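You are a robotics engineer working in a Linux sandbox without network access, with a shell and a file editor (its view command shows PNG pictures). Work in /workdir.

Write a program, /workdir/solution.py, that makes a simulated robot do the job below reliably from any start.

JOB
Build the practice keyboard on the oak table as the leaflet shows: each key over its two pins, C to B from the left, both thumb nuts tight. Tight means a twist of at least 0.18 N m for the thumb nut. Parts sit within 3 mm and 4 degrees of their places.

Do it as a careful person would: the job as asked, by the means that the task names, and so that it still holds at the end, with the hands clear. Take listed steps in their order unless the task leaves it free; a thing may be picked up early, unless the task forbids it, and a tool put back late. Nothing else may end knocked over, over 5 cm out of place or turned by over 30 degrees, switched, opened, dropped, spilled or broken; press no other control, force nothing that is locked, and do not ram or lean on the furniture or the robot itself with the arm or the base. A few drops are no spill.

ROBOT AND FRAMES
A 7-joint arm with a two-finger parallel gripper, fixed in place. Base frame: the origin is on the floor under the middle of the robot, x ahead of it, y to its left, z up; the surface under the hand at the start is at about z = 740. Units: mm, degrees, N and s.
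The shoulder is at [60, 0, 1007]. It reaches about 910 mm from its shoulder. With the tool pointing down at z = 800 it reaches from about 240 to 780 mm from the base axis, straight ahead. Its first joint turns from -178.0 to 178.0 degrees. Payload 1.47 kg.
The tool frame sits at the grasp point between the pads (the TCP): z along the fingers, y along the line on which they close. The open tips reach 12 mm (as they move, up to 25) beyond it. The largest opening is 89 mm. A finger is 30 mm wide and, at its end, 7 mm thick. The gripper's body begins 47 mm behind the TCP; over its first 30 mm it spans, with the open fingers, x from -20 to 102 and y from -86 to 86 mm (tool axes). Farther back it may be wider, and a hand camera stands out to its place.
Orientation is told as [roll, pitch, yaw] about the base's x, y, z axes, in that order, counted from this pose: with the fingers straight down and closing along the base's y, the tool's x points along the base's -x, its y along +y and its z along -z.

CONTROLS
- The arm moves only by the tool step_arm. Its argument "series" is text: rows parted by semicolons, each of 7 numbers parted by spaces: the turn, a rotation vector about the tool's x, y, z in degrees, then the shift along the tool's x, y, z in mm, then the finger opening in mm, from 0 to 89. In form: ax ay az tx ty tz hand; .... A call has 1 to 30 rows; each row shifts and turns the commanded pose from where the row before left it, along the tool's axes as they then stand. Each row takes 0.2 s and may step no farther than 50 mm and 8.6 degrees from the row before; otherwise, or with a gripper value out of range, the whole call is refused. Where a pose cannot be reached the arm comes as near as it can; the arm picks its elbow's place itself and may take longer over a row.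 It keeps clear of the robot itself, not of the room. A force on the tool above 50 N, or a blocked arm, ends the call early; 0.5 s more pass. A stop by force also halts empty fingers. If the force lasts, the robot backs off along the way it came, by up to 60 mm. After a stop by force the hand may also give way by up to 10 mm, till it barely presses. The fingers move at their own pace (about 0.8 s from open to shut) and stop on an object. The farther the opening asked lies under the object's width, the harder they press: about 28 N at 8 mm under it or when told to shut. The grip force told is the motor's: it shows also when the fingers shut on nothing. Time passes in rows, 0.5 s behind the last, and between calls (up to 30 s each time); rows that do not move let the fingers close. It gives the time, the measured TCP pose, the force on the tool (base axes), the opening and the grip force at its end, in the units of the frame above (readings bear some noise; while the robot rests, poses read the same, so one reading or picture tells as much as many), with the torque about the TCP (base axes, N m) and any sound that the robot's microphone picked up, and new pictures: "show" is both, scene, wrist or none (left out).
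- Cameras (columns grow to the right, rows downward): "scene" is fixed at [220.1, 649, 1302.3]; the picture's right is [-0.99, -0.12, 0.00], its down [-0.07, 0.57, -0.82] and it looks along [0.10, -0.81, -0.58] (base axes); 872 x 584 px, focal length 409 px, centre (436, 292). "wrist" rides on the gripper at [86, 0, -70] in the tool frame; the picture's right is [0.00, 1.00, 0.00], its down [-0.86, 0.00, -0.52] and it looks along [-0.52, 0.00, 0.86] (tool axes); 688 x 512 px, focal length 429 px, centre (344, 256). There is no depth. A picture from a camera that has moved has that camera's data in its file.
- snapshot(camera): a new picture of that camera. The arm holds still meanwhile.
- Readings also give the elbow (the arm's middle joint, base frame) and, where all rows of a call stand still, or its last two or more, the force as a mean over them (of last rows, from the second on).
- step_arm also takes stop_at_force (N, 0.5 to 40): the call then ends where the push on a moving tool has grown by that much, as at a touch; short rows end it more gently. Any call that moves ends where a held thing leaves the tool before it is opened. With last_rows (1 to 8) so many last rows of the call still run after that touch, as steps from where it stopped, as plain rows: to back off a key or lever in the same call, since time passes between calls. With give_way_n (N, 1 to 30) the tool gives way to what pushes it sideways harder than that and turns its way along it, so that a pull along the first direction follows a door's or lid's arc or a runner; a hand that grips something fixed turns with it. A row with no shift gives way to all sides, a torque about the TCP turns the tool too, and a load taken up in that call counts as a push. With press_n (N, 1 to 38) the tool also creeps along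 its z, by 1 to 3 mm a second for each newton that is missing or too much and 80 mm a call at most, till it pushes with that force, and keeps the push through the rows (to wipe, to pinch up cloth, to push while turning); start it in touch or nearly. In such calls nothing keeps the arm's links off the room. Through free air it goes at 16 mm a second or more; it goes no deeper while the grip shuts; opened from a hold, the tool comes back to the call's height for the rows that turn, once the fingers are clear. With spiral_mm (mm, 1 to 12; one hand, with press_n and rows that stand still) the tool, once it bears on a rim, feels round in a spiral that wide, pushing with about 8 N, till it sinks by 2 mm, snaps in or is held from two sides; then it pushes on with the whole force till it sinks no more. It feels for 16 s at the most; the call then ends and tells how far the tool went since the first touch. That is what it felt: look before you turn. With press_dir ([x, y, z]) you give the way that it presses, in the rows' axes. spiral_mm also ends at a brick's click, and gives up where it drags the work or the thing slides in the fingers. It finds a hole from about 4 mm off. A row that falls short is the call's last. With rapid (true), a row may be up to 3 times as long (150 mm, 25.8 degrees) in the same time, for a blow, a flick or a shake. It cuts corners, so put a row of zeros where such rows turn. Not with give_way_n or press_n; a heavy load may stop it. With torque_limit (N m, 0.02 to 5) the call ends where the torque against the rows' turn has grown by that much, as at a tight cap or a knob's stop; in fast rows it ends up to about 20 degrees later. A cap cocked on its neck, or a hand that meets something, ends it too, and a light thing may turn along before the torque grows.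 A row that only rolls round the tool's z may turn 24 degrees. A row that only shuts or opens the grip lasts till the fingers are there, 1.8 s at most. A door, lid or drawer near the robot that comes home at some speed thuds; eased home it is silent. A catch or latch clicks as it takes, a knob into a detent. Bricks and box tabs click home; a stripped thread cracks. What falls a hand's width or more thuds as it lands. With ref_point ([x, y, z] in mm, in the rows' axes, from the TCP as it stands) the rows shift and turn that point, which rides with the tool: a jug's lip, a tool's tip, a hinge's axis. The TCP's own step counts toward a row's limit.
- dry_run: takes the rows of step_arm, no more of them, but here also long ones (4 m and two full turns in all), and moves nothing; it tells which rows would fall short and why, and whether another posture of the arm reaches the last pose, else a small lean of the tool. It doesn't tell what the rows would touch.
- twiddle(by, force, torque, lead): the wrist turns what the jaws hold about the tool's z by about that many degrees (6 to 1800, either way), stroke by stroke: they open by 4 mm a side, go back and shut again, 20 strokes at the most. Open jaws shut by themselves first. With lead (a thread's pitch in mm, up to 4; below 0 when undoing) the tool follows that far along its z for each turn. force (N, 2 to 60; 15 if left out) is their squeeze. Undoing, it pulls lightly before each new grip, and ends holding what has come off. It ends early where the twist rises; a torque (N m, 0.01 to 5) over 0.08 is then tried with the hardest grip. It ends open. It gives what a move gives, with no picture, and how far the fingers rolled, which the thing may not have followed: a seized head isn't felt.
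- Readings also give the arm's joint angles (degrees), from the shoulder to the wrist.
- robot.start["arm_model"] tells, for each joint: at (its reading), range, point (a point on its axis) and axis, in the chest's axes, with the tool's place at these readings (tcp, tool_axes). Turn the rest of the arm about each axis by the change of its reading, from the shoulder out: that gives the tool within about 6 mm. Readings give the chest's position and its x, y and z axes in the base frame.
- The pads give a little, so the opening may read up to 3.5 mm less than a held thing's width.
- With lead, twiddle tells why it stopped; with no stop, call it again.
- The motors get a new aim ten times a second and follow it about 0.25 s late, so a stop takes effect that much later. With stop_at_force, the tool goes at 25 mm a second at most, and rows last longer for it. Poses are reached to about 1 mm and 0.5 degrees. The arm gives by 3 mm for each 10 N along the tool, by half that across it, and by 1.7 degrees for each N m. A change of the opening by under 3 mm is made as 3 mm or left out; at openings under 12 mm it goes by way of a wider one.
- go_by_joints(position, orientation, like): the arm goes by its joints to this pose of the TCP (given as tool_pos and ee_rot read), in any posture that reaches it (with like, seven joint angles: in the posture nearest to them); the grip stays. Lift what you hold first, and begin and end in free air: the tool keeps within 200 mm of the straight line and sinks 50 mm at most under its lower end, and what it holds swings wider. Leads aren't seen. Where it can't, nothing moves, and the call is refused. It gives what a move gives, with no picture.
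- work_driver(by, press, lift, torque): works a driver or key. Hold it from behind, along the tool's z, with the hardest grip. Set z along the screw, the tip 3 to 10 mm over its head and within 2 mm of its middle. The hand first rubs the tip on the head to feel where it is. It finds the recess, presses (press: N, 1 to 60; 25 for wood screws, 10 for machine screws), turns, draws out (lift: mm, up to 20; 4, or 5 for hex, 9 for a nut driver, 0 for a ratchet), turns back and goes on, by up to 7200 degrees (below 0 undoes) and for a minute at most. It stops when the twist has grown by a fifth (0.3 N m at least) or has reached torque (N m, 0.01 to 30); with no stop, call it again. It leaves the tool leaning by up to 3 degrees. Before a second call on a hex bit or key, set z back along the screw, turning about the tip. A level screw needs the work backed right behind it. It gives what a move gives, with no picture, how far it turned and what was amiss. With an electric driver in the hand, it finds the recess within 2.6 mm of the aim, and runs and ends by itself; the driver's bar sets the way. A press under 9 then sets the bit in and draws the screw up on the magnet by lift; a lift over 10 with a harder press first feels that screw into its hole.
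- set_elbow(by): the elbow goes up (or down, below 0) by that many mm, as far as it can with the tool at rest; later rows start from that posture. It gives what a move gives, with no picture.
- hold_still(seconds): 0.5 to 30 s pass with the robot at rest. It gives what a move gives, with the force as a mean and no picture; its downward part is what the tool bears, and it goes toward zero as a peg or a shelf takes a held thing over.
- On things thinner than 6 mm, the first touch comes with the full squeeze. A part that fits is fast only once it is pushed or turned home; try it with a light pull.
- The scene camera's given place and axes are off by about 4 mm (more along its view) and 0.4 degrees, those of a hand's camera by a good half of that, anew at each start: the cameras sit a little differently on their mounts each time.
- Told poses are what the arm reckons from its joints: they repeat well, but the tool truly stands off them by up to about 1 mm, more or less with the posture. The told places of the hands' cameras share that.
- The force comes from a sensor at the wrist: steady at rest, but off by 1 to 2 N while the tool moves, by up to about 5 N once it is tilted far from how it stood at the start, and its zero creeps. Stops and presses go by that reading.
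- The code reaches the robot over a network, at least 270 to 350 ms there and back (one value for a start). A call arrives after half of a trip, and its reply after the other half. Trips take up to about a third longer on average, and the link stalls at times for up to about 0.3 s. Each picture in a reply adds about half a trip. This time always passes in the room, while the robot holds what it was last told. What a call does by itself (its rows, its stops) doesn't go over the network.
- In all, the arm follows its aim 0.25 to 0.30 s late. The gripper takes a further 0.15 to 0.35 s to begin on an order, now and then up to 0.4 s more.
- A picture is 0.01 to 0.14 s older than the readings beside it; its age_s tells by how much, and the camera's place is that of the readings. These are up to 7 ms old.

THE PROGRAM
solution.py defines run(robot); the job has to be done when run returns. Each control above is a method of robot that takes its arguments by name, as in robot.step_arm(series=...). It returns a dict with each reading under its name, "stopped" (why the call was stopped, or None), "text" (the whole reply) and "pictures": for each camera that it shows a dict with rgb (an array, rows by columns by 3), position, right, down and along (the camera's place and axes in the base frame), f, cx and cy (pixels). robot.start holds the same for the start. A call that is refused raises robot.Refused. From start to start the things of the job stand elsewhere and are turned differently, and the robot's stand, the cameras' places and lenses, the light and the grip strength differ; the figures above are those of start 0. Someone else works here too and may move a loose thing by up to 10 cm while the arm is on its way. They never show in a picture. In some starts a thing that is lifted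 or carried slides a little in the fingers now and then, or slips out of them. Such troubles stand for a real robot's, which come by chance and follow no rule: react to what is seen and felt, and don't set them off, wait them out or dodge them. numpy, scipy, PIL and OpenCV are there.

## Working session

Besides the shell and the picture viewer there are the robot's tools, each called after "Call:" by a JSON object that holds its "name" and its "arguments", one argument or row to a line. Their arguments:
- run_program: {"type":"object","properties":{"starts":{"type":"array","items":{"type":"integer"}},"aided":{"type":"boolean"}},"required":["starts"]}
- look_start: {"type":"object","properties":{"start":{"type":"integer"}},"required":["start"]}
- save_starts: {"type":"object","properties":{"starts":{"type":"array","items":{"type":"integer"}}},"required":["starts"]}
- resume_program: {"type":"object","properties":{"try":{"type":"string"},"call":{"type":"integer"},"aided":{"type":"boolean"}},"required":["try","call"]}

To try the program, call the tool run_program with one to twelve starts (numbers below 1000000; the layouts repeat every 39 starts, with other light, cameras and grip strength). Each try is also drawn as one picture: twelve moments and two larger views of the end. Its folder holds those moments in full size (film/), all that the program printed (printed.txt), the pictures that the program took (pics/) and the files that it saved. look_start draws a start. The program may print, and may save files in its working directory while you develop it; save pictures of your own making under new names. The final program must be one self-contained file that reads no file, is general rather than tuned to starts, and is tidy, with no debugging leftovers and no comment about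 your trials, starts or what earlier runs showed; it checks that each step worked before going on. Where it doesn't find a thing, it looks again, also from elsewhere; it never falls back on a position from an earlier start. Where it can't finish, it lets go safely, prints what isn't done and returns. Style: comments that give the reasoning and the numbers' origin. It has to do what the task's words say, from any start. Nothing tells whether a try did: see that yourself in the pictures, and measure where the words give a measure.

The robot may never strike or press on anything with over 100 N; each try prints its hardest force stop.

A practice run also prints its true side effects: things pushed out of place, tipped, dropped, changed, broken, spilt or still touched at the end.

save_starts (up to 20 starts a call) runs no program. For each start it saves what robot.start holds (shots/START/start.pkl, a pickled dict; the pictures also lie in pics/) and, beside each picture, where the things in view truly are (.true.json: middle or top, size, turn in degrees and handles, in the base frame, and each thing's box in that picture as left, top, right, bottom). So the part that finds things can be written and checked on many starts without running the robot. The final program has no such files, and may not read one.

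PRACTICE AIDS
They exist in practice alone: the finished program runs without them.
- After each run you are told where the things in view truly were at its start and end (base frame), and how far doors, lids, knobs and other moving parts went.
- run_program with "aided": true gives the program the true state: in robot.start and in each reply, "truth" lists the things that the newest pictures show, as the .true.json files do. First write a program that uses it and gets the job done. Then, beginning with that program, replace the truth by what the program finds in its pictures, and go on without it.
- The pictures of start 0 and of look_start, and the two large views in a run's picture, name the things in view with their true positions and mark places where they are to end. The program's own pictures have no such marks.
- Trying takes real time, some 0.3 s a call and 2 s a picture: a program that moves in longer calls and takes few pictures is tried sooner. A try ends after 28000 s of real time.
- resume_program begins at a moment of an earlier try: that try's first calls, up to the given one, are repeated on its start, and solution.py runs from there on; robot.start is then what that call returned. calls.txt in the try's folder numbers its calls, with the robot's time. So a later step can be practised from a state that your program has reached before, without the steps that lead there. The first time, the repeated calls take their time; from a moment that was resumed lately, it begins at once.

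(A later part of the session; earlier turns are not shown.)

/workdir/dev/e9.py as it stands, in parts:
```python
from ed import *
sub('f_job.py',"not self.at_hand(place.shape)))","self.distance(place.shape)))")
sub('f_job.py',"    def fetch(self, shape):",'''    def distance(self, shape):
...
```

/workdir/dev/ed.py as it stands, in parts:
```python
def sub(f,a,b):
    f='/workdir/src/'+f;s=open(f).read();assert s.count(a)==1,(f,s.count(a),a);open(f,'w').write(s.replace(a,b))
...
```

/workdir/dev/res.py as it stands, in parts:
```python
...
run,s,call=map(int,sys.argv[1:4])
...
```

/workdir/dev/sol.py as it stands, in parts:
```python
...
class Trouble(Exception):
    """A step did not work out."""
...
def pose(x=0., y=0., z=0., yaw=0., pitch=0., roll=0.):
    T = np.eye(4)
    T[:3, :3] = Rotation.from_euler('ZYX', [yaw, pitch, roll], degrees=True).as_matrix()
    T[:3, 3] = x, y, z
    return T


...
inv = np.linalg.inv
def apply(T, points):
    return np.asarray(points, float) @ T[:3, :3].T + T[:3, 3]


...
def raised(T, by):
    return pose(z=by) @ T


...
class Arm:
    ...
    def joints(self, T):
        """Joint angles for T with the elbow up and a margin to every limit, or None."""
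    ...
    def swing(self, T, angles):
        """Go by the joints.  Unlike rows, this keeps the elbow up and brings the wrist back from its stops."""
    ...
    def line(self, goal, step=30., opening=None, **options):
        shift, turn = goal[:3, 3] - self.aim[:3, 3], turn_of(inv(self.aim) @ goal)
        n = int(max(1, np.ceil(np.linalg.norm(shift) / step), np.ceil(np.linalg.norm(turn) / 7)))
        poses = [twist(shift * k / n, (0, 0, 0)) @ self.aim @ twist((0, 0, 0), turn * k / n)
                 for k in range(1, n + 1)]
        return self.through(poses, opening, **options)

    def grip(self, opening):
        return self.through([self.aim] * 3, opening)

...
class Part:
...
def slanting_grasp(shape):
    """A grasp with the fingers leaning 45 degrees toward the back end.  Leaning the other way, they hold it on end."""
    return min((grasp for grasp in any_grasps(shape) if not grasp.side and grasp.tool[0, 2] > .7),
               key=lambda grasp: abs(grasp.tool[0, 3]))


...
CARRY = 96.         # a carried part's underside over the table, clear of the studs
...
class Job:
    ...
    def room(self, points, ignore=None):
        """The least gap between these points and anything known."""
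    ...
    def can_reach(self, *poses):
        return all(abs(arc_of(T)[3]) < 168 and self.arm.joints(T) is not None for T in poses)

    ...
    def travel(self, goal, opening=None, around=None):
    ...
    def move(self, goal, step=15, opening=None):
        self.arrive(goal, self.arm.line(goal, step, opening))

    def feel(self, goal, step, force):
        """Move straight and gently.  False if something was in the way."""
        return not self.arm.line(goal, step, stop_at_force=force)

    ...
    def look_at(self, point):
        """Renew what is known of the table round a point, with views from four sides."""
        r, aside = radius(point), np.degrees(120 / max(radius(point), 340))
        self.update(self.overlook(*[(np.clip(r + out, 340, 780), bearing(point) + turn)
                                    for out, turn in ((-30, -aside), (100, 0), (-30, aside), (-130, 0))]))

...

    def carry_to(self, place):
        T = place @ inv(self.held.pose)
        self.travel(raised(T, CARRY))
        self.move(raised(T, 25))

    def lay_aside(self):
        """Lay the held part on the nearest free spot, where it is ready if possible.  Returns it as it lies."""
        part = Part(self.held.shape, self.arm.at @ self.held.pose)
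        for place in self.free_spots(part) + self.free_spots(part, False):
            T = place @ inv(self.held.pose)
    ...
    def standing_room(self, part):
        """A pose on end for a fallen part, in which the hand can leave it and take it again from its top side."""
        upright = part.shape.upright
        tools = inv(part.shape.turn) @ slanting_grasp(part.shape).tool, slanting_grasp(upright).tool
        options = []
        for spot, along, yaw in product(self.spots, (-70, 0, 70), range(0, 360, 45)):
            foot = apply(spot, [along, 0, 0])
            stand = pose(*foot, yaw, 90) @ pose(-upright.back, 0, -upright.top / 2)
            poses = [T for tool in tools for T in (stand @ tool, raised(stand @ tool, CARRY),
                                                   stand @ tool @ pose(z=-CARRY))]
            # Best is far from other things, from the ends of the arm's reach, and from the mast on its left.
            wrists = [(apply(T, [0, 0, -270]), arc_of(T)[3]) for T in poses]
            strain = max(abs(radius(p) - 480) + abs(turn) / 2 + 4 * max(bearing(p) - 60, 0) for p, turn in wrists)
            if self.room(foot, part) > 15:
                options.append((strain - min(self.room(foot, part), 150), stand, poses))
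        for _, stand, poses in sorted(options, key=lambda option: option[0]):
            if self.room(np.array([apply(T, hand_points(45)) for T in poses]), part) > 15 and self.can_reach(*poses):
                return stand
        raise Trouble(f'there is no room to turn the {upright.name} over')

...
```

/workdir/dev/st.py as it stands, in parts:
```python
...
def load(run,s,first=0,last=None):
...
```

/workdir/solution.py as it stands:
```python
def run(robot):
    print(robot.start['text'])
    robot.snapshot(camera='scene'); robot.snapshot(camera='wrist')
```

Call:
{"name": "resume_program", "arguments": {
  "try": "runs/057_start162",
  "call": 475
}}

```text
start 162: the program ran to its end; ended at 865 s after 2 calls; force stops 0; side effects: pk sharp3 is still touched; picture: runs/061_start162/film.png
truly, at the start (base frame, mm): red dot key middle [159.0, 576.0, 749.0], turned -130.0 degrees; orange dot key middle [349.0, 802.0, 749.0], turned -127.0 degrees; yellow dot key middle [51.0, 477.0, 749.0], turned 36.0 degrees; green dot key middle [207.0, 595.0, 749.0], turned 45.0 degrees; blue dot key middle [131.0, 477.0, 749.0], turned 45.0 degrees; purple dot key middle [276.0, 651.0, 749.0], turned 30.0 degrees; pink dot key middle [163.0, 509.0, 749.0], turned 45.0 degrees; sharp key middle [451.0, 50.0, 755.0], turned -137.0 degrees; sharp key middle [487.0, 104.0, 755.0], turned -132.0 degrees; sharp key middle [531.0, 118.0, 755.0], turned -140.0 degrees; sharp key middle [534.0, 168.0, 755.0], turned -134.0 degrees; sharp key middle [592.0, 186.0, 755.0], turned 42.0 degrees; end block middle [628.0, 216.0, 756.0], turned -133.0 degrees; end block middle [697.0, 264.0, 756.0], turned -134.0 degrees; key rail middle [255.0, 291.0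, 747.0], turned -43.0 degrees; thumb nut middle [582.0, -1.0, 747.0], turned -16.0 degrees
truly, at the end (base frame, mm): red dot key middle [359.0, 417.0, 778.0], turned -45.0 degrees; orange dot key middle [375.0, 400.0, 778.0], turned -45.0 degrees; yellow dot key middle [392.0, 383.0, 778.0], turned -45.0 degrees; green dot key middle [409.0, 367.0, 778.0], turned -45.0 degrees; blue dot key middle [425.0, 350.0, 778.0], turned -45.0 degrees; purple dot key middle [442.0, 334.0, 778.0], turned -46.0 degrees; pink dot key middle [458.0, 317.0, 778.0], turned -45.0 degrees; sharp key middle [383.0, 428.0, 784.0], turned -45.0 degrees; sharp key middle [403.0, 408.0, 784.0], turned -45.0 degrees; sharp key middle [466.0, 34.0, 846.0], turned -137.0 degrees; sharp key middle [451.0, 359.0, 784.0], turned -46.0 degrees; sharp key middle [470.0, 341.0, 784.0], turned -45.0 degrees; end block middle [628.0, 216.0, 756.0], turned -133.0 degrees; end block middle [697.0, 264.0, 756.0], turned -134.0 degrees; key rail middle [255.0, 291.0, 747.0], turned -43.0 degrees; thumb nut middle [582.0, -1.0, 747.0], turned -16.0 degrees
t: 863.7
tool_pos: [451.4, 50.4, 866.2]
ee_rot: [0.1, 45.0, 132.9]
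wrist_force: [-0.6, 0.4, -0.5]
moment: [-0.04, -0.06, 0.01]
width: 12.0
grasp_force: 22.2
joint angles: [18.5, -8.1, 5.6, 151.9, -70.0, 44.6, 127.6]
elbow: [68.0, 7.9, 1304.0]
chest position: [-0.0, -0.0, 1007.0]
chest axes: [[1.0, 0.0, 0.0], [0.0, 1.0, 0.0], [0.0, 0.0, 1.0]]
```

```bash
cd /workdir; ls runs/060_start162/pics; python - <<'E'
from PIL import Image
import glob
fs=sorted(glob.glob('runs/060_start162/pics/*.png'))[-2:]
ims=[Image.open(f) for f in fs];M=Image.new('RGB',(sum(i.width for i in ims),max(i.height for i in ims)));x=0
for i in ims: M.paste(i,(x,0));x+=i.width
M.save('view/l162.png')
E
cat src/e_plan.py
```

```text
531_scene.json
531_scene.png
532_wrist.json
532_wrist.png
# ---------------------------------------------------------------- room to move

def hand_points(opening):
    """Points on the outside of the fingers, knuckles, camera and wrist, in the tool's axes."""
    tip, inner = tip_length(opening), opening / 2
    fingers = [[x, side * (inner + out), tip - up] for x in np.linspace(-15, 15, 5) for side in (-1, 1)
               for out, up in ((0, 0), (3.5, 0), (7, 0), (7, 10), (10, 20), (12, 35))]
    # The rib on a finger's back is about 3 mm larger than this: by so much it may brush a neighbour.
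    ribs = box(-6, 6, -inner - 12, inner + 12, tip - 11, tip - 20)
    bracket = [[x, y, -47] for x in np.linspace(20, 105, 5) for y in (-20, 0, 20)]
    return np.vstack([fingers, ribs, bracket, box(-20, 20, -inner - 42, inner + 42, tip - 50, -100),
                      box(60, 105, -25, 25, -47, -100), box(-65, -30, -20, 20, -90, -150),
                      box(-50, 50, -50, 50, -150, -280)])


def part_points(shape):
    corners = np.vstack([corners for corners, _ in shape.solids])
    (_, right, _), (_, left, _) = corners.min(0), corners.max(0)
    return np.array([[x, y, 0] for x in np.linspace(shape.front, shape.back, 12) for y in (right, left)])


def gap_to(part, points):
    """About how far the points stay from a part; below zero inside it."""
    local, gaps = apply(inv(part.pose), points), []
    for corners, _ in part.shape.solids:
        low = [*corners.min(0)[:2], -np.inf]
        gaps.append(np.maximum(low - local, local - corners.max(0)).max(-1).min())
    return min(gaps)


def gap_to_leaflet(leaflet, points):
    x, y, z = apply(inv(leaflet), points).reshape(-1, 3).T
    return np.max([abs(y) - 222, z - 268, .512 * z - .859 * x, x - 175], 0).min()


def arc_of(T):
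    """A tool pose as radius, bearing, height, the wrist's turn against the bearing, lean and side lean."""
    yaw, pitch, roll = Rotation.from_matrix(T[:3, :3] * [1, -1, -1]).as_euler('ZYX', degrees=True)
    toward = bearing(T[:2, 3])
    return np.array([radius(T[:2, 3]), toward, T[2, 3], wrap(yaw - toward), -pitch, roll])


def stages(arcs):
    """The poses at these arcs.  A swing must stay within 200 mm of its chord, so a long one is made in two."""
    return [hand_pose(*polar(r, toward), z, toward + wrist, lean, side) for a, b in zip(arcs, arcs[1:])
            for r, toward, z, wrist, lean, side in np.linspace(a, b, int(abs(b[1] - a[1]) / 75) + 2)[1:]]


def blend(start, end):
    """Poses along the straight way, at most 10 mm and 3 degrees apart."""
    shift, turn = end[:3, 3] - start[:3, 3], turn_of(inv(start) @ end)
    n = int(max(np.linalg.norm(shift) / 10, np.linalg.norm(turn) / 3)) + 1
    return [twist(shift * k / n, (0, 0, 0)) @ start @ twist((0, 0, 0), turn * k / n) for k in range(1, n + 1)]


class Grasp(namedtuple('Grasp', 'tool width opening side', defaults=[0])):
    """The tool's pose on a part, the part's width there, the opening round it, and the hand's sideways lean."""

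    @property
    def eased(self):
        """The pose for letting go.  The pads tip a part by all their lean or by none of it; half is taken back."""
        return pose(roll=-self.side / 2) @ self.tool


@cache
def any_grasps(shape):
    """Grasps that will do to move a part, the deep and upright ones near its middle first.

    Leaning the hand adds up to 150 mm of reach.  Beyond 30 degrees sideways the upper finger would miss a key.
    The shallow grasps are for a part that lies against something lower than itself.
    """
    leans = [(lean, side, 20) for lean in (0, 15, 30, 45) for side in range(-30, 31, 5)] \
        + [(0, 0, 7), (15, 0, 9), (0, -30, 16), (0, 30, 16)]
    options, disc = [], shape in (NUT, NUT_UPTURNED)
    for corners, _ in shape.solids:
        (front, right, bottom), (back, left, top) = corners.min(0), corners.max(0)
        edges = [np.linspace([front, y, top], [back, y, top], int(back - front)) for y in (right, left)]
        places = np.linspace(front + 11, back - 11, int(back - front) // 20 + 1)
        if disc:
            bottom, places = 0, (0, -4, 4, -8, 8, -11, 11)
        for x, turn, (lean, side, depth) in product(places, (0, 180), leans):
            # Leaning sideways, the fingers straddle the part's upper 9 mm.
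            opening = (left - right) * np.cos(np.radians(side)) + 9 * np.sin(np.radians(abs(side))) + 8
            tool = pose(x, (left + right) / 2, top - 4.5, roll=side) @ hand_pose(0, 0, 0, turn, lean)
            fingers = hand_points(opening)
            tool = tool @ pose(z=(apply(tool, fingers)[:, 2].min() - max(bottom + 1.5, top - depth)) / -tool[2, 2])
            # Both pads have to cover 10 mm of a top edge; of a disc they touch only the middle.
            covered = [(abs(p[:, 0]) < 15) & (p[:, 2] < tip_length(opening) - 2.5)
                       for p in (apply(inv(tool), edge) for edge in edges)]
            if all(hits[10:15].all() if disc else hits.sum() >= 10 for hits in covered) \
                    and gap_to(Part(shape, np.eye(4)), apply(tool, fingers)) > 1:
                rank = 3 * abs(side) + lean + abs(x) / 3 + 20 - depth
                options += [(rank, Grasp(pose(yaw=about) @ tool, left - right, opening, side))
                            for about in (range(0, 180, 15) if disc and not side else (0,))]
    return [grasp for _, grasp in sorted(options, key=lambda option: option[0])]


def tipping_grasps(shape):
    """Grasps across a fallen nut's disc, each with the pose in which the hand leaves it a quarter turn on.

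    The hand can lean 60 degrees with the camera on top, 30 with it underneath.  From its rim a nut need only be
    tipped past 50 degrees.  The disc's middle lies just inside the fingertips, at the corner that ends lowest.
    """
    first, last, middle, inside, turns = {1: (-15, 60, 12.9, 6, (180, 167, 193)),
                                          2: (60, -30, 5, 3, sorted(range(-150, 181, 30), key=abs))}[shape.quarters]
    fingers, back = hand_points(NUT.width), pose(z=inside - tip_length(NUT.width))
    take, leave = hand_pose(0, 0, middle, 0, first) @ back, hand_pose(0, 0, 0, 0, last) @ back
    take = take @ pose((1.5 - apply(take, fingers)[:, 2].min()) / take[2, 0])
    leave = raised(leave, 1.5 - apply(leave, fingers)[:, 2].min())
    return [(Grasp(pose(yaw=turn) @ take, NUT.width, 38), leave) for turn in turns]


def slanting_grasp(shape):
    """A grasp with the fingers leaning 45 degrees toward the back end.  Leaning the other way, they hold it on end."""
    return min((grasp for grasp in any_grasps(shape) if not grasp.side and grasp.tool[0, 2] > .7),
               key=lambda grasp: abs(grasp.tool[0, 3]))
```

View /workdir/view/l162.png

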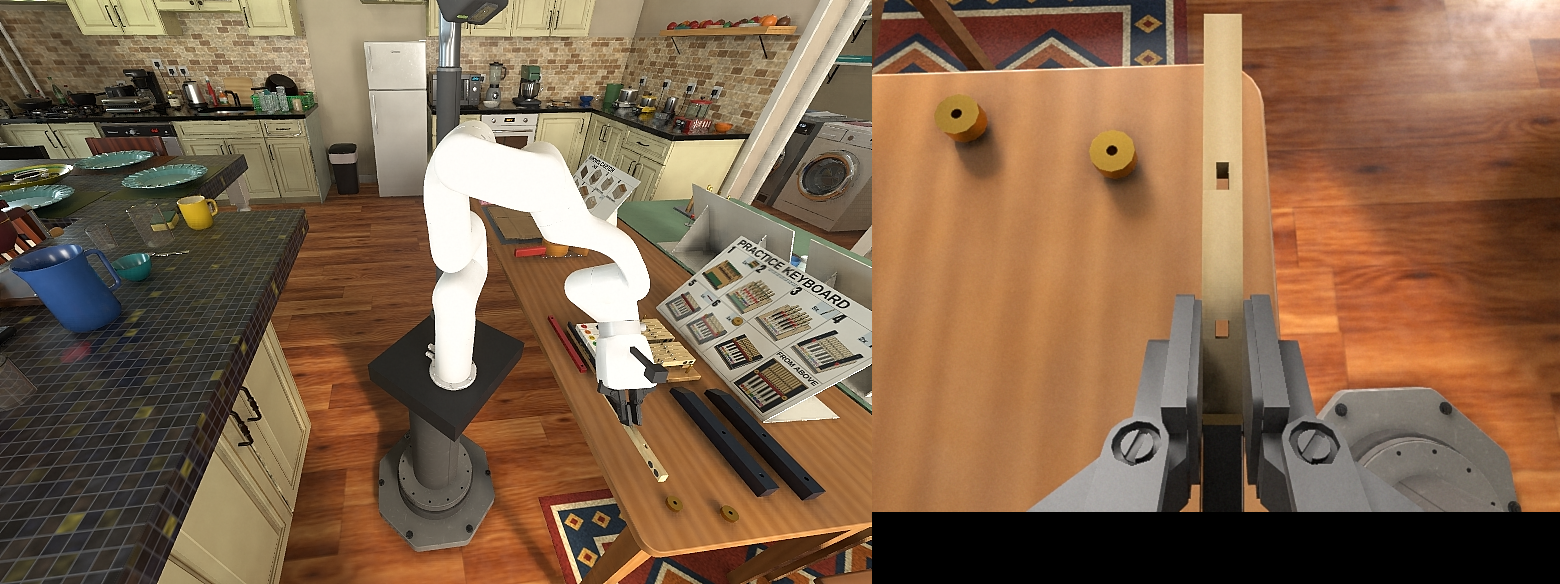

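Call:
{"name": "resume_program", "arguments": {
  "try": "runs/057_start162",
  "call": 472
}}

```text
start 162: the program ran to its end; ended at 857 s after 2 calls; force stops 0; side effects: pk sharp3 is still touched; picture: runs/062_start162/film.png
truly, at the start (base frame, mm): red dot key middle [159.0, 576.0, 749.0], turned -130.0 degrees; orange dot key middle [349.0, 802.0, 749.0], turned -127.0 degrees; yellow dot key middle [51.0, 477.0, 749.0], turned 36.0 degrees; green dot key middle [207.0, 595.0, 749.0], turned 45.0 degrees; blue dot key middle [131.0, 477.0, 749.0], turned 45.0 degrees; purple dot key middle [276.0, 651.0, 749.0], turned 30.0 degrees; pink dot key middle [163.0, 509.0, 749.0], turned 45.0 degrees; sharp key middle [451.0, 50.0, 755.0], turned -137.0 degrees; sharp key middle [487.0, 104.0, 755.0], turned -132.0 degrees; sharp key middle [531.0, 118.0, 755.0], turned -140.0 degrees; sharp key middle [534.0, 168.0, 755.0], turned -134.0 degrees; sharp key middle [592.0, 186.0, 755.0], turned 42.0 degrees; end block middle [628.0, 216.0, 756.0], turned -133.0 degrees; end block middle [697.0, 264.0, 756.0], turned -134.0 degrees; key rail middle [255.0, 291.0, 747.0], turned -43.0 degrees; thumb nut middle [582.0, -1.0, 747.0], turned -16.0 degrees
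truly, at the end (base frame, mm): red dot key middle [359.0, 417.0, 778.0], turned -45.0 degrees; orange dot key middle [375.0, 400.0, 778.0], turned -45.0 degrees; yellow dot key middle [392.0, 383.0, 778.0], turned -45.0 degrees; green dot key middle [409.0, 367.0, 778.0], turned -45.0 degrees; blue dot key middle [425.0, 350.0, 778.0], turned -45.0 degrees; purple dot key middle [442.0, 334.0, 778.0], turned -46.0 degrees; pink dot key middle [458.0, 317.0, 778.0], turned -45.0 degrees; sharp key middle [383.0, 428.0, 784.0], turned -45.0 degrees; sharp key middle [403.0, 408.0, 784.0], turned -45.0 degrees; sharp key middle [452.0, 51.0, 912.0], turned -45.0 degrees; sharp key middle [451.0, 359.0, 784.0], turned -46.0 degrees; sharp key middle [470.0, 341.0, 784.0], turned -45.0 degrees; end block middle [628.0, 216.0, 756.0], turned -133.0 degrees; end block middle [697.0, 264.0, 756.0], turned -134.0 degrees; key rail middle [255.0, 291.0, 747.0], turned -43.0 degrees; thumb nut middle [582.0, -1.0, 747.0], turned -16.0 degrees
t: 856.2
tool_pos: [465.9, 65.5, 933.6]
ee_rot: [0.1, -45.1, -135.1]
wrist_force: [-1.1, 0.8, -1.3]
moment: [-0.15, -0.08, 0.14]
width: 12.0
grasp_force: 22.2
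joint angles: [19.3, 24.0, 1.0, 94.5, -18.0, 103.2, -21.9]
elbow: [217.0, 55.9, 1253.0]
joints allow a turn about the tool's z of: [270.0, -160.0]
chest position: [-0.0, -0.0, 1007.0]
chest axes: [[1.0, 0.0, 0.0], [0.0, 1.0, 0.0], [0.0, 0.0, 1.0]]
```

```bash
cd /workdir; python - <<'E'
from PIL import Image
import glob
fs=sorted(glob.glob('runs/062_start162/pics/*.png'))[-2:]
ims=[Image.open(f) for f in fs];M=Image.new('RGB',(sum(i.width for i in ims),max(i.height for i in ims)));x=0
for i in ims: M.paste(i,(x,0));x+=i.width
M.save('view/l162.png')
E
tail -22 runs/062_start162/calls.txt | tr '\n' '|'
```

```text
453 815.0 s step_arm|454 818.5 s step_arm|455 821.2 s step_arm|456 822.7 s step_arm|457 824.4 s step_arm|458 826.2 s go_by_joints|459 829.5 s go_by_joints|460 831.1 s go_by_joints|461 833.0 s step_arm|462 836.6 s step_arm|463 838.5 s step_arm|464 840.8 s step_arm|465 842.3 s go_by_joints|466 844.4 s go_by_joints|467 845.7 s go_by_joints|468 847.4 s step_arm|469 848.5 s step_arm|470 852.0 s step_arm|471 853.9 s step_arm|472 856.2 s step_arm|473 856.5 s snapshot|474 857.0 s snapshot|
```

View /workdir/view/l162.png

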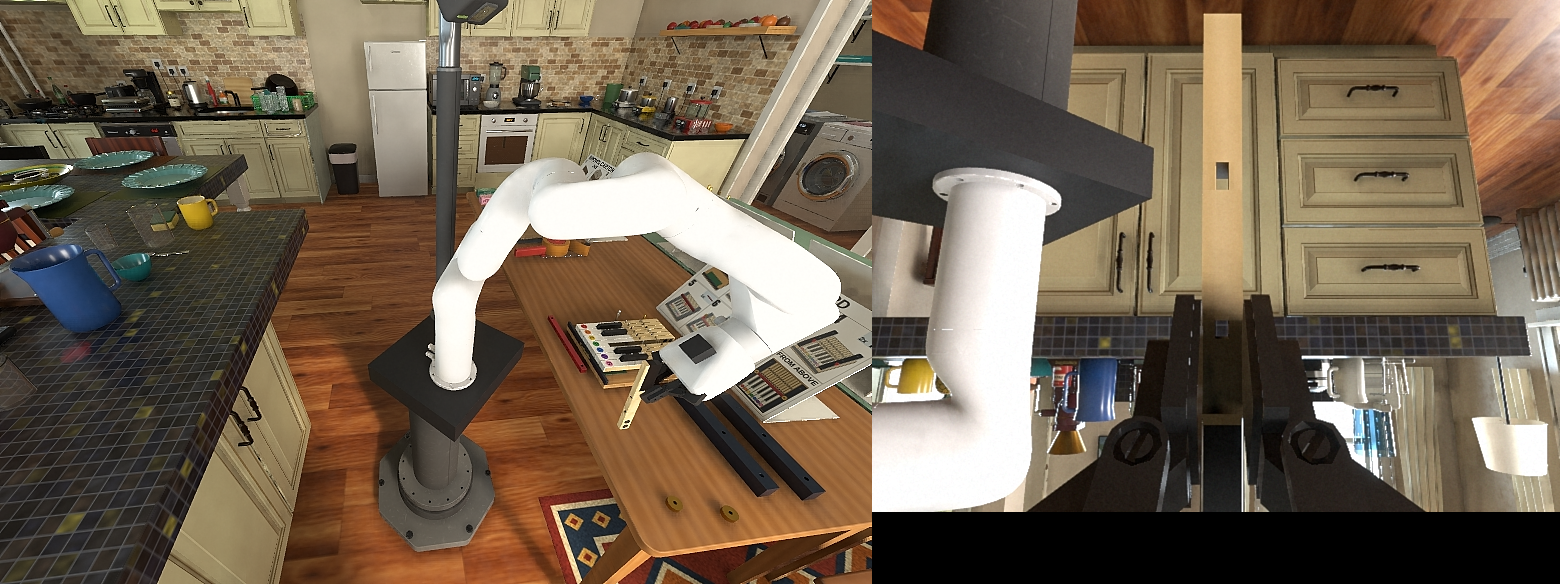

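```bash
cd /workdir/dev; cat mk.py; cat x9.py | head -50; python - <<'E'
import pickle
S=pickle.load(open('../runs/058_start162/jobs.pkl','rb'))
for k,v in S.items(): print(k,v['todo'][1],[p[0] for p in v['loose']],len(v['spots']))
E
```

```text
import sys,glob
src=''.join(open(f).read() for f in sorted(glob.glob('/workdir/src/[a-z]_*.py')))
open('/workdir/dev/sol.py','w').write(src)
for t in sys.argv[1:]: src+='\n\n'+open('/workdir/dev/'+t).read()
open('/workdir/solution.py','w').write(src)
import random as _random, sys as _s2
_D={'n':0,'rng':None}
_tr=Job.travel
def _tr2(s,goal,opening=None,around=None):
    if _D['rng'] is None: _D['rng']=_random.Random(int(s.robot.start['pictures']['wrist']['rgb'].sum()) if s.robot.start['pictures']['wrist'] else 1)
    R=_D['rng']
    if s.held and _s2._getframe(1).f_code.co_name=='install' and R.random()<(.45 if s.held.shape is NUT else .22):
        a,b=arc_of(s.arm.aim),arc_of(goal)
        n=int(max(np.linalg.norm((goal-s.arm.aim)[:3,3])/40,np.linalg.norm(turn_of(inv(goal)@s.arm.aim))/7))+2
        way=stages(list(np.linspace(a,b,n+1)));k=R.randint(1,max(1,int(n*.85)));rows=[]
        for i,T in enumerate(way[:k+3][:30]):
            step,s.arm.aim=inv(s.arm.aim)@T,T
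            rows.append(' '.join('%.3f'%x for x in(*turn_of(step),*step[:3,3],0 if i<k-1 else s.arm.width+10)))
        _p('   DROP %d/%d'%(k,n));s.arm.order('step_arm',series='; '.join(rows));s.arm.opening=s.arm.width;s.held=None
        raise Trouble('injected')
    return _tr(s,goal,opening,around)
Job.travel=_tr2
29 ['C sharp', 'D sharp', 'F sharp', 'G sharp', 'A sharp'] ['E key', 'C key', 'sharp', 'sharp', 'F key', 'D key', 'end block', 'A key', 'key rail', 'sharp', 'sharp', 'sharp', 'G key', 'end block', 'B key', 'thumb nut', 'thumb nut'] 0
52 ['C sharp', 'D sharp', 'F sharp', 'G sharp', 'A sharp'] ['E key', 'sharp', 'sharp', 'F key', 'D key', 'end block', 'A key', 'key rail', 'sharp', 'sharp', 'sharp', 'G key', 'end block', 'B key', 'thumb nut', 'thumb nut'] 1
75 ['C sharp', 'D sharp', 'F sharp', 'G sharp', 'A sharp'] ['sharp', 'sharp', 'F key', 'D key', 'end block', 'A key', 'key rail', 'sharp', 'sharp', 'sharp', 'G key', 'end block', 'B key', 'thumb nut', 'thumb nut'] 2
98 ['C sharp', 'D sharp', 'F sharp', 'G sharp', 'A sharp'] ['sharp', 'sharp', 'D key', 'end block', 'A key', 'key rail', 'sharp', 'sharp', 'sharp', 'G key', 'end block', 'B key', 'thumb nut', 'thumb nut'] 3
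118 ['C sharp', 'D sharp', 'F sharp', 'G sharp', 'A sharp'] ['B key', 'A key', 'G key', 'sharp', 'sharp', 'D key', 'end block', 'sharp', 'sharp', 'sharp', 'end block', 'thumb nut', 'thumb nut', 'key rail'] 4
141 ['C sharp', 'D sharp', 'F sharp', 'G sharp', 'A sharp'] ['B key', 'A key', 'sharp', 'sharp', 'D key', 'end block', 'sharp', 'sharp', 'sharp', 'end block', 'thumb nut', 'thumb nut', 'key rail'] 5
171 ['C sharp', 'D sharp', 'F sharp', 'G sharp', 'A sharp'] ['B key', 'sharp', 'sharp', 'D key', 'end block', 'sharp', 'sharp', 'sharp', 'end block', 'thumb nut', 'thumb nut', 'key rail'] 6
194 ['C sharp', 'D sharp', 'F sharp', 'G sharp', 'A sharp'] ['sharp', 'sharp', 'D key', 'end block', 'sharp', 'sharp', 'sharp', 'end block', 'thumb nut', 'thumb nut', 'key rail'] 7
238 ['C sharp', 'D sharp', 'F sharp', 'G sharp', 'A sharp'] ['sharp', 'sharp', 'end block', 'sharp', 'sharp', 'sharp', 'end block', 'thumb nut', 'thumb nut', 'key rail'] 9
261 ['D sharp', 'F sharp', 'G sharp', 'A sharp'] ['sharp', 'sharp', 'end block', 'sharp', 'sharp', 'end block', 'thumb nut', 'thumb nut', 'key rail'] 10
284 ['F sharp', 'G sharp', 'A sharp'] ['sharp', 'end block', 'sharp', 'sharp', 'end block', 'thumb nut', 'thumb nut', 'key rail'] 11
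307 ['G sharp', 'A sharp'] ['sharp', 'end block', 'sharp', 'end block', 'thumb nut', 'thumb nut', 'key rail'] 12
330 ['A sharp'] ['sharp', 'end block', 'end block', 'thumb nut', 'thumb nut', 'key rail'] 13
353 [] ['end block', 'end block', 'thumb nut', 'thumb nut', 'key rail'] 14
379 [] ['end block', 'thumb nut', 'thumb nut', 'key rail'] 15
421 [] ['end block', 'thumb nut', 'thumb nut', 'key rail'] 17
446 [] ['thumb nut', 'thumb nut', 'key rail'] 18
471 [] ['thumb nut', 'thumb nut'] 18
513 [] ['thumb nut'] 18
```

```bash
cd /workdir/dev; cat > x10.py <<'E'
_SLIDE=70
_install=Job.install;_first=[1]
def _install2(s,place):
    if _first:
        _first.pop();arm=s.arm;T0=arm.aim
        s.held=Part(SHARP,inv(slanting_grasp(SHARP).tool))
        arm.grip(17);s.move(raised(T0,_SLIDE));arm.grip(0)
        s.move(raised(T0,globals().get('ON_END',CARRY)))
        s.look_at(s.lay_aside().middle)
    return _install(s,place)
Job.install=_install2
_i1=Job.__init__
def _i2(s,r):
    _i1(s,r);s.todo=[[STEPS[1][2]]]
    s.built=[b for b in s.built if np.linalg.norm((b.pose-s.frame@STEPS[1][2].pose)[:3,3])>1]
Job.__init__=_i2
Arm.unfold=lambda s:None
E
python res.py 58 162 353 x10.py
```

```text
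(no output)
```

Call:
{"name": "resume_program", "arguments": {
  "try": "runs/057_start162",
  "call": 471
}}

```text
start 162: the program ran to its end; ended at 933 s after 44 calls; force stops 0; side effects: none; picture: runs/063_start162/film.png
truly, at the start (base frame, mm): red dot key middle [159.0, 576.0, 749.0], turned -130.0 degrees; orange dot key middle [349.0, 802.0, 749.0], turned -127.0 degrees; yellow dot key middle [51.0, 477.0, 749.0], turned 36.0 degrees; green dot key middle [207.0, 595.0, 749.0], turned 45.0 degrees; blue dot key middle [131.0, 477.0, 749.0], turned 45.0 degrees; purple dot key middle [276.0, 651.0, 749.0], turned 30.0 degrees; pink dot key middle [163.0, 509.0, 749.0], turned 45.0 degrees; sharp key middle [451.0, 50.0, 755.0], turned -137.0 degrees; sharp key middle [487.0, 104.0, 755.0], turned -132.0 degrees; sharp key middle [531.0, 118.0, 755.0], turned -140.0 degrees; sharp key middle [534.0, 168.0, 755.0], turned -134.0 degrees; sharp key middle [592.0, 186.0, 755.0], turned 42.0 degrees; end block middle [628.0, 216.0, 756.0], turned -133.0 degrees; end block middle [697.0, 264.0, 756.0], turned -134.0 degrees; key rail middle [255.0, 291.0, 747.0], turned -43.0 degrees; thumb nut middle [582.0, -1.0, 747.0], turned -16.0 degrees
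truly, at the end (base frame, mm): red dot key middle [359.0, 417.0, 778.0], turned -45.0 degrees; orange dot key middle [375.0, 400.0, 778.0], turned -45.0 degrees; yellow dot key middle [392.0, 383.0, 778.0], turned -45.0 degrees; green dot key middle [409.0, 367.0, 778.0], turned -45.0 degrees; blue dot key middle [425.0, 350.0, 778.0], turned -45.0 degrees; purple dot key middle [442.0, 333.0, 778.0], turned -45.0 degrees; pink dot key middle [458.0, 317.0, 778.0], turned -45.0 degrees; sharp key middle [383.0, 428.0, 784.0], turned -45.0 degrees; sharp key middle [403.0, 408.0, 784.0], turned -45.0 degrees; sharp key middle [432.0, 379.0, 784.0], turned -45.0 degrees; sharp key middle [452.0, 359.0, 784.0], turned -44.0 degrees; sharp key middle [471.0, 341.0, 784.0], turned -45.0 degrees; end block middle [628.0, 216.0, 756.0], turned -133.0 degrees; end block middle [697.0, 264.0, 756.0], turned -134.0 degrees; key rail middle [255.0, 291.0, 747.0], turned -43.0 degrees; thumb nut middle [582.0, -1.0, 747.0], turned -16.0 degrees
The keyboard is built.
```

```bash
cd /workdir; cut -c1-250 runs/063_start162/trace.txt | head -24
```

```text
== F sharp at call 353
#354 t856  grip<build (-196.16 -253.58 98.69 | -0.21 45.10 -0.10) F -1.4 1.0 -0.7 M -0.16 -0.11 0.16 w 16.4 0.1 q 19 31 0 99 -17 91 -18
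#355 t858  move<build (-195.80 -253.79 169.49 | -0.21 45.00 -0.10) F -0.9 1.0 -0.3 M -0.14 -0.1 0.14 w 16.4 0.1 q 19 25 1 96 -17 99 -20
#356 t860  grip<build (-195.94 -253.93 169.09 | -0.21 45.10 -0.10) F -1.2 0.9 -0.8 M -0.16 -0.09 0.15 w 12.3 21.5 q 19 25 0 96 -17 99 -20
#357 t861  move<build (-196.01 -253.72 194.39 | -0.11 45.10 -0.10) F -0.8 1.0 -1.5 M -0.18 -0.03 0.11 w 12.3 21.8 q 19 24 1 94 -18 103 -21
#358 t866 go_by_joints travel<carry_to<lay_aside (-216.80 -254.14 127.29 | -91.91 -45.10 -0.30) F -0.6 0.6 -0.8 M -0.05 -0.07 0.0 w 12.0 21.4 q 21 -7 3 151 -70 45 127
#359 t868  move<carry_to<lay_aside (-216.45 -254.49 56.59 | -92.11 -45.00 -0.20) F -0.6 0.1 -0.7 M -0.01 -0.07 0.04 w 12.0 21.8 q 20 5 2 149 -83 42 144
#360 t872  feel<put_down<lay_aside (-216.95 -254.42 32.29 | -92.01 -45.10 -0.30) F -0.1 0.8 -0.1 M -0.11 -0.06 -0.04 w 12.0 21.9 q 20 11 2 148 -87 42 149 stopped in row 14: the force on the tool changed by as much as was asked; the commanded pose now
#361 t874  grip<put_down<lay_aside (-216.95 -254.42 32.29 | -92.01 -45.10 -0.30) F -0.6 0.6 0.2 M -0.07 -0.07 -0.01 w 20.4 0.1 q 20 11 2 148 -87 42 149
#362 t876  move<put_down<lay_aside (-214.17 -185.62 99.79 | -92.01 -45.10 -0.20) F -0.3 0.6 -0.3 M -0.1 -0.07 -0.03 w 20.4 0.1 q 27 -5 10 153 -65 49 136
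#363 t878  grip<travel<overlook (-213.96 -185.97 99.79 | -92.01 -45.10 -0.30) F -0.6 0.5 0.0 M -0.06 -0.08 0.0 w 88.8 0.0 q 27 -5 10 153 -65 49 136
#364 t882 go_by_joints travel<overlook<look_at (-351.86 -267.25 264.29 | -55.01 -22.00 0.20) F -0.3 0.3 -0.4 M -0.07 -0.07 -0.02 w 88.8 0.1 q -9 -53 0 159 0 51 0
#365 snapshot look<overlook<look_at view 0
#366 t884 go_by_joints travel<overlook<look_at (-167.17 -291.77 293.29 | -37.91 -30.80 -0.00) F -0.2 -0.1 -0.1 M 0.01 -0.04 0.0 w 88.8 0.0 q 6 -24 0 142 0 31 0
#367 snapshot look<overlook<look_at view 1
#368 t886 go_by_joints travel<overlook<look_at (-237.27 -119.78 264.19 | -20.31 -22.30 -0.10) F 0.0 -0.1 -0.2 M 0.0 -0.02 0.0 w 88.8 0.1 q 24 -53 0 159 0 51 0
#369 snapshot look<overlook<look_at view 2
#370 t888 go_by_joints travel<overlook<look_at (-303.12 -187.72 264.19 | -37.61 -22.20 0.40) F -0.4 0.4 -0.4 M -0.07 -0.08 -0.04 w 88.8 0.0 q 7 -60 0 162 0 55 0
#371 snapshot look<overlook<look_at view 3
   parts 5 end(627,218,-43)1.00 key(256,291,137)1.00 sha(500,-1,-47)0.91 thu(665,46,4)1.00 thu(582,0,0)0.98
#372 t894  grip<travel<take (-302.56 -187.43 264.09 | -37.51 -22.20 0.20) F -0.3 0.3 -0.3 M -0.04 -0.06 -0.02 w 49.7 0.2 q 7 -60 0 162 0 55 0
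#373 t896 go_by_joints travel<take<fetch (-218.44 -295.93 129.39 | -92.31 -0.10 -0.10) F -0.4 0.3 -0.6 M -0.06 -0.06 0.0 w 49.7 0.1 q 2 -1 0 135 0 45 50
#374 snapshot look<sight<take view 4
   fit sharp sight<take<fetch (-219.43 -321.77 1.09 | -92.35 0.00 -0.00) moved [ 0.23 -0.28 -0.  ] [ 0.   -0.   -0.11] [[56, 56], [66, 34], [14, 14], [20, 20]]
```

```bash
cd /workdir/dev; sed -i 's/        arm.grip(17);s.move(raised(T0,_SLIDE));arm.grip(0)/        arm.grip(15)/' x10.py; cat x10.py | head -10; python res.py 58 162 353 x10.py
```

```text
_SLIDE=70
_install=Job.install;_first=[1]
def _install2(s,place):
    if _first:
        _first.pop();arm=s.arm;T0=arm.aim
        s.held=Part(SHARP,inv(slanting_grasp(SHARP).tool))
        arm.grip(15)
        s.move(raised(T0,globals().get('ON_END',CARRY)))
        s.look_at(s.lay_aside().middle)
    return _install(s,place)
```

Call:
{"name": "resume_program", "arguments": {
  "try": "runs/057_start162",
  "call": 471
}}

```text
start 162: the program ran to its end; ended at 1249 s after 166 calls; force stops 0; side effects: pk sharp3 on the floor; picture: runs/064_start162/film.png
truly, at the start (base frame, mm): red dot key middle [159.0, 576.0, 749.0], turned -130.0 degrees; orange dot key middle [349.0, 802.0, 749.0], turned -127.0 degrees; yellow dot key middle [51.0, 477.0, 749.0], turned 36.0 degrees; green dot key middle [207.0, 595.0, 749.0], turned 45.0 degrees; blue dot key middle [131.0, 477.0, 749.0], turned 45.0 degrees; purple dot key middle [276.0, 651.0, 749.0], turned 30.0 degrees; pink dot key middle [163.0, 509.0, 749.0], turned 45.0 degrees; sharp key middle [451.0, 50.0, 755.0], turned -137.0 degrees; sharp key middle [487.0, 104.0, 755.0], turned -132.0 degrees; sharp key middle [531.0, 118.0, 755.0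], turned -140.0 degrees; sharp key middle [534.0, 168.0, 755.0], turned -134.0 degrees; sharp key middle [592.0, 186.0, 755.0], turned 42.0 degrees; end block middle [628.0, 216.0, 756.0], turned -133.0 degrees; end block middle [697.0, 264.0, 756.0], turned -134.0 degrees; key rail middle [255.0, 291.0, 747.0], turned -43.0 degrees; thumb nut middle [582.0, -1.0, 747.0], turned -16.0 degrees
truly, at the end (base frame, mm): red dot key middle [359.0, 417.0, 778.0], turned -45.0 degrees; orange dot key middle [375.0, 400.0, 778.0], turned -45.0 degrees; yellow dot key middle [392.0, 383.0, 778.0], turned -45.0 degrees; green dot key middle [409.0, 367.0, 778.0], turned -45.0 degrees; blue dot key middle [425.0, 350.0, 778.0], turned -45.0 degrees; purple dot key middle [442.0, 334.0, 778.0], turned -46.0 degrees; pink dot key middle [458.0, 317.0, 778.0], turned -45.0 degrees; sharp key middle [383.0, 428.0, 784.0], turned -45.0 degrees; sharp key middle [403.0, 408.0, 784.0], turned -45.0 degrees; sharp key middle [252.0, -123.0, 6.0], turned -47.0 degrees; sharp key middle [451.0, 359.0, 784.0], turned -46.0 degrees; sharp key middle [470.0, 341.0, 784.0], turned -45.0 degrees; end block middle [628.0, 216.0, 756.0], turned -133.0 degrees; end block middle [697.0, 264.0, 756.0], turned -134.0 degrees; key rail middle [255.0, 291.0, 747.0], turned -43.0 degrees; thumb nut middle [582.0, -1.0, 747.0], turned -16.0 degrees
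Stopped: no sharp lies ready.  Not fitted: F sharp
```

```bash
cd /workdir; cut -c1-230 $(ls -d runs/*_start162 | tail -1)/trace.txt | head -16
```

```text
== F sharp at call 353
#354 t856  grip<build (-196.16 -253.58 98.69 | -0.21 45.10 -0.10) F -1.0 1.2 -0.5 M -0.17 -0.08 0.15 w 14.4 0.1 q 19 31 0 99 -17 91 -18
#355 t858  move<build (-196.30 -253.58 195.29 | -0.11 45.00 -0.10) F -1.2 0.9 -0.7 M -0.16 -0.09 0.15 w 14.4 0.1 q 19 23 1 94 -18 103 -21
#356 t862 go_by_joints travel<carry_to<lay_aside (-217.44 -254.35 127.39 | -92.21 -45.00 -0.00) F -0.2 0.4 -0.1 M -0.08 -0.06 -0.03 w 14.4 0.1 q 24 -8 0 151 -70 45 128 heard: thud, thud
#357 t864  move<carry_to<lay_aside (-216.87 -254.21 56.59 | -92.21 -45.10 -0.10) F -0.4 0.8 -0.2 M -0.11 -0.08 -0.02 w 14.4 0.1 q 23 5 0 149 -83 42 144
#358 t868  feel<put_down<lay_aside (-216.80 -254.14 29.59 | -92.11 -45.00 -0.10) F -0.7 0.2 0.0 M -0.04 -0.1 0.03 w 14.4 0.0 q 23 11 0 148 -88 41 150 stopped in row 14: the force on the tool changed by as much as was asked; the co
#359 t870  grip<put_down<lay_aside (-216.80 -254.14 29.69 | -92.11 -45.10 -0.10) F -0.7 0.5 -0.2 M -0.08 -0.11 0.01 w 22.4 0.1 q 23 11 0 148 -88 41 150
#360 t872  move<put_down<lay_aside (-214.66 -185.97 96.99 | -92.01 -45.00 -0.10) F -0.3 0.6 0.0 M -0.07 -0.05 -0.03 w 22.4 0.0 q 30 -4 6 153 -66 49 137
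#361 t875  grip<travel<overlook (-214.24 -186.26 97.39 | -92.11 -45.00 -0.00) F -0.5 0.6 -0.1 M -0.08 -0.07 -0.02 w 88.8 0.1 q 30 -4 6 153 -66 49 137
#362 t878 go_by_joints travel<overlook<look_at (-351.02 -267.54 264.79 | -55.21 -21.90 0.10) F -0.3 0.2 -0.1 M -0.04 -0.05 -0.04 w 88.8 0.0 q -9 -52 0 159 0 51 0
#363 snapshot look<overlook<look_at view 0
#364 t881 go_by_joints travel<overlook<look_at (-167.32 -292.05 293.09 | -37.91 -30.70 0.20) F -0.4 0.0 -0.2 M -0.01 -0.07 -0.01 w 88.8 0.0 q 6 -24 0 142 0 31 0
#365 snapshot look<overlook<look_at view 1
#366 t883 go_by_joints travel<overlook<look_at (-237.63 -119.99 263.69 | -20.01 -22.20 -0.30) F -0.1 0.1 -0.1 M -0.03 -0.01 -0.01 w 88.8 0.0 q 24 -53 0 159 0 51 0
#367 snapshot look<overlook<look_at view 2
#368 t885 go_by_joints travel<overlook<look_at (-302.42 -187.58 263.99 | -37.81 -22.20 0.20) F -0.4 0.1 -0.1 M -0.03 -0.04 -0.02 w 88.8 0.1 q 7 -60 0 162 0 55 0
```

```bash
cd /workdir/dev; cat > x10.py <<'E'
_install=Job.install;_first=[1]
def _install2(s,place):
    if _first:
        _first.pop();arm=s.arm;T0=arm.aim
        arm.grip(30);s.move(T0@pose(z=-90))
        T1=raised(T0@pose(yaw=180),48)
        up=raised(T1@pose(z=-90),20)
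        arm.swing(up,arm.joints(up));s.move(T1@pose(z=-90));s.move(T1@pose(z=-36));s.feel(T1@pose(z=6),3,5);arm.grip(0)
        s.held=Part(SHARP,inv(slanting_grasp(SHARP).tool))
        s.move(raised(T0,globals().get('ON_END',CARRY))@pose(yaw=180))
        s.robot.snapshot(camera='scene')
        s.look_at(s.lay_aside().middle)
    return _install(s,place)
Job.install=_install2
_i1=Job.__init__
def _i2(s,r):
    _i1(s,r);s.todo=[[STEPS[1][2]]]
    s.built=[b for b in s.built if np.linalg.norm((b.pose-s.frame@STEPS[1][2].pose)[:3,3])>1]
Job.__init__=_i2
Arm.unfold=lambda s:None
E
python res.py 58 162 353 x10.py
```

```text
(no output)
```

Call:
{"name": "resume_program", "arguments": {
  "try": "runs/057_start162",
  "call": 471
}}

```text
start 162: the program ran to its end; ended at 936 s after 56 calls; force stops 0; side effects: none; picture: runs/065_start162/film.png
truly, at the start (base frame, mm): red dot key middle [159.0, 576.0, 749.0], turned -130.0 degrees; orange dot key middle [349.0, 802.0, 749.0], turned -127.0 degrees; yellow dot key middle [51.0, 477.0, 749.0], turned 36.0 degrees; green dot key middle [207.0, 595.0, 749.0], turned 45.0 degrees; blue dot key middle [131.0, 477.0, 749.0], turned 45.0 degrees; purple dot key middle [276.0, 651.0, 749.0], turned 30.0 degrees; pink dot key middle [163.0, 509.0, 749.0], turned 45.0 degrees; sharp key middle [451.0, 50.0, 755.0], turned -137.0 degrees; sharp key middle [487.0, 104.0, 755.0], turned -132.0 degrees; sharp key middle [531.0, 118.0, 755.0], turned -140.0 degrees; sharp key middle [534.0, 168.0, 755.0], turned -134.0 degrees; sharp key middle [592.0, 186.0, 755.0], turned 42.0 degrees; end block middle [628.0, 216.0, 756.0], turned -133.0 degrees; end block middle [697.0, 264.0, 756.0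], turned -134.0 degrees; key rail middle [255.0, 291.0, 747.0], turned -43.0 degrees; thumb nut middle [582.0, -1.0, 747.0], turned -16.0 degrees
truly, at the end (base frame, mm): red dot key middle [359.0, 417.0, 778.0], turned -45.0 degrees; orange dot key middle [375.0, 400.0, 778.0], turned -45.0 degrees; yellow dot key middle [392.0, 383.0, 778.0], turned -45.0 degrees; green dot key middle [409.0, 367.0, 778.0], turned -45.0 degrees; blue dot key middle [425.0, 350.0, 778.0], turned -45.0 degrees; purple dot key middle [442.0, 334.0, 778.0], turned -46.0 degrees; pink dot key middle [458.0, 317.0, 778.0], turned -45.0 degrees; sharp key middle [383.0, 428.0, 784.0], turned -45.0 degrees; sharp key middle [403.0, 408.0, 784.0], turned -45.0 degrees; sharp key middle [410.0, 102.0, 752.0], turned 43.0 degrees; sharp key middle [470.0, 341.0, 784.0], turned -45.0 degrees; end block middle [628.0, 216.0, 756.0], turned -133.0 degrees; end block middle [697.0, 264.0, 756.0], turned -134.0 degrees; key rail middle [255.0, 291.0, 747.0], turned -43.0 degrees; thumb nut middle [582.0, -1.0, 747.0], turned -16.0 degrees; thumb nut middle [665.0, 44.0, 747.0], turned 107.0 degrees
Stopped: the arm has fallen short.  Not fitted: F sharp
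```

```bash
cd /workdir; sed 's/ M [-0-9. ]* w/ w/; s/ q [-0-9 ]*/ /' $(ls -d runs/*_start162 | tail -1)/trace.txt | cut -c1-190 | head -34
```

```text
== F sharp at call 353
#354 t856  grip<build (-196.16 -253.58 98.69 | -0.21 45.10 -0.10) F -1.2 1.2 -0.7 w 29.6 0.1 
#355 t858  move<build (-132.45 -252.96 162.69 | -0.11 45.10 0.00) F -1.2 0.8 -0.7 w 29.6 0.0 
#356 t863 go_by_joints build (-132.73 -253.38 230.19 | 179.99 -45.30 -0.10) F -1.1 1.0 -0.9 w 29.6 0.0 
#357 t864  move<build (-132.66 -253.45 209.79 | -179.91 -45.30 -0.20) F -1.1 0.8 -0.5 w 29.6 0.0 
#358 t866  move<build (-170.56 -253.72 171.49 | -179.91 -45.30 -0.20) F -1.1 0.9 -0.9 w 29.6 0.1 
#359 t869  feel<build (-199.83 -253.29 142.49 | -179.91 -45.30 -0.20) F -1.2 0.8 -0.6 w 29.6 0.1 
#360 t871  grip<build (-200.26 -254.14 142.29 | -179.91 -45.30 -0.20) F -0.9 1.0 -0.8 w 12.0 22.5 
#361 t873  move<build (-196.23 -253.51 195.59 | -179.91 -45.30 -0.20) F -0.8 1.1 -1.1 w 12.0 22.0 
#362 snapshot build view 0
#363 t876 go_by_joints travel<carry_to<lay_aside (-212.56 -254.70 137.79 | -92.71 -46.20 0.90) F -1.8 1.0 18.7 w 12.0 21.3 
   !! TROUBLE the arm has fallen short travel<carry_to<lay_aside
#364 t878  rise<let_go<recover (-212.42 -254.70 137.79 | -92.61 -46.20 0.80) F -1.8 0.6 18.7 w 12.0 22.0 
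#365 t879 go_by_joints travel<carry_to<lay_aside (-212.42 -254.70 137.69 | -92.61 -46.20 0.90) F -1.7 0.5 18.6 w 12.0 21.2 
   !! TROUBLE the arm has fallen short travel<carry_to<lay_aside
#366 t880  rise<let_go<recover (-212.42 -254.70 137.69 | -92.61 -46.20 0.90) F -1.5 0.5 18.5 w 12.0 22.3 
#367 t881 go_by_joints travel<carry_to<lay_aside (-212.42 -254.70 137.59 | -92.61 -46.20 0.90) F -1.3 0.4 18.4 w 12.0 21.8 
   !! TROUBLE the arm has fallen short travel<carry_to<lay_aside
#368 t882  rise<let_go<recover (-212.42 -254.70 137.59 | -92.71 -46.20 0.90) F -1.5 0.9 18.1 w 12.0 21.9 
#369 t884 go_by_joints travel<carry_to<lay_aside (-212.42 -254.70 137.59 | -92.71 -46.20 0.90) F -1.5 0.7 18.0 w 12.0 21.8 
   !! TROUBLE the arm has fallen short travel<carry_to<lay_aside
== F sharp at call 369
#370 t885  rise<let_go<install (-212.42 -254.70 137.49 | -92.71 -46.20 1.00) F -1.6 1.2 17.7 w 12.0 21.7 
#371 t886 go_by_joints travel<carry_to<lay_aside (-212.42 -254.70 137.49 | -92.71 -46.20 1.00) F -1.2 0.8 17.9 w 12.0 21.7 
   !! TROUBLE the arm has fallen short travel<carry_to<lay_aside
#372 t888  rise<let_go<recover (-212.42 -254.70 137.39 | -92.71 -46.20 1.00) F -1.4 1.0 17.8 w 12.0 22.1 
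#373 t889 go_by_joints travel<carry_to<lay_aside (-212.42 -254.70 137.39 | -92.71 -46.20 1.00) F -1.0 1.1 17.7 w 12.0 22.0 
   !! TROUBLE the arm has fallen short travel<carry_to<lay_aside
#374 t890  rise<let_go<recover (-212.42 -254.70 137.39 | -92.71 -46.20 1.00) F -1.3 0.7 17.5 w 12.0 22.1 
#375 t892 go_by_joints travel<carry_to<lay_aside (-212.42 -254.70 137.29 | -92.71 -46.20 1.00) F -1.3 1.0 17.4 w 12.0 21.7 
   !! TROUBLE the arm has fallen short travel<carry_to<lay_aside
#376 t893  rise<let_go<recover (-212.70 -254.42 137.09 | -92.71 -46.20 1.10) F -1.2 0.9 17.4 w 12.0 21.6 
#377 t894 go_by_joints travel<carry_to<lay_aside (-212.70 -254.42 136.99 | -92.71 -46.20 1.10) F -1.2 1.1 17.5 w 12.0 22.2 
   !! TROUBLE the arm has fallen short travel<carry_to<lay_aside
```

```bash
cd /workdir/dev; export PYTHONPATH=.:$PYTHONPATH; cat > /tmp/e.py <<'E'
from ed import *
sub('f_job.py','''    def carry_to(self, place):
        T = place @ inv(self.held.pose)
        self.travel(raised(T, CARRY))
        self.move(raised(T, 25))
''','''    def carry_to(self, place):
        """The part may have swung down in the fingers, so the hand keeps its height and then feels its way down."""
        T = place @ inv(self.held.pose)
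        over = raised(T, max(CARRY, self.arm.aim[2, 3] - T[2, 3]))
        self.travel(over if self.can_reach(over) else raised(T, CARRY))
        stopped = self.arm.line(raised(T, 25), 5, stop_at_force=5)
        if stopped and 'force' not in stopped:
            raise Trouble(stopped)
''')
sub('f_job.py','''            if self.room(foot, part) > 15:
                options.append(''','''            # In front of the frame the table's edge is near enough for a part to topple over it.
            strain += 2 * max(-100 - apply(inv(self.frame), foot)[0], 0)
            if self.room(foot, part) > 15:
                options.append(''')
E
python /tmp/e.py; python res.py 58 162 353 x10.py; awk 'length>120' sol.py | wc -l; cat jb.py | head -30
```

```text
0
from st import *
def job_at(run,s,call=None):
    J=pickle.load(open(f'/workdir/runs/{run:03d}_start{s}/jobs.pkl','rb'))
    S=J[call if call is not None else min(J)]
    st=pickle.load(open(f'/workdir/shots/{s%39}/start.pkl','rb'))
    class R: start=st
    j=Job(R);P=lambda p:Part(rolled(SH[p[0]],p[2] if p[2:] else 0),np.array(p[1]))
    j.frame,j.leaflet=np.array(S['frame']),np.array(S['leaflet']);j.loose=[P(p) for p in S['loose']];j.spots=[np.array(T) for T in S['spots']]
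    j.camera.__dict__.update({k:np.array(v) for k,v in S['cam'].items()})
    j.todo=[[p for p in st if p.name in sum(S['todo'],[])] for st in STEPS];j.built=[Part(p.shape,j.frame@p.pose) for p in sum(STEPS,[]) if p.name not in sum(S['todo'],[])]
    return j
def calls(run,s): return sorted(pickle.load(open(f'/workdir/runs/{run:03d}_start{s}/jobs.pkl','rb')))
```

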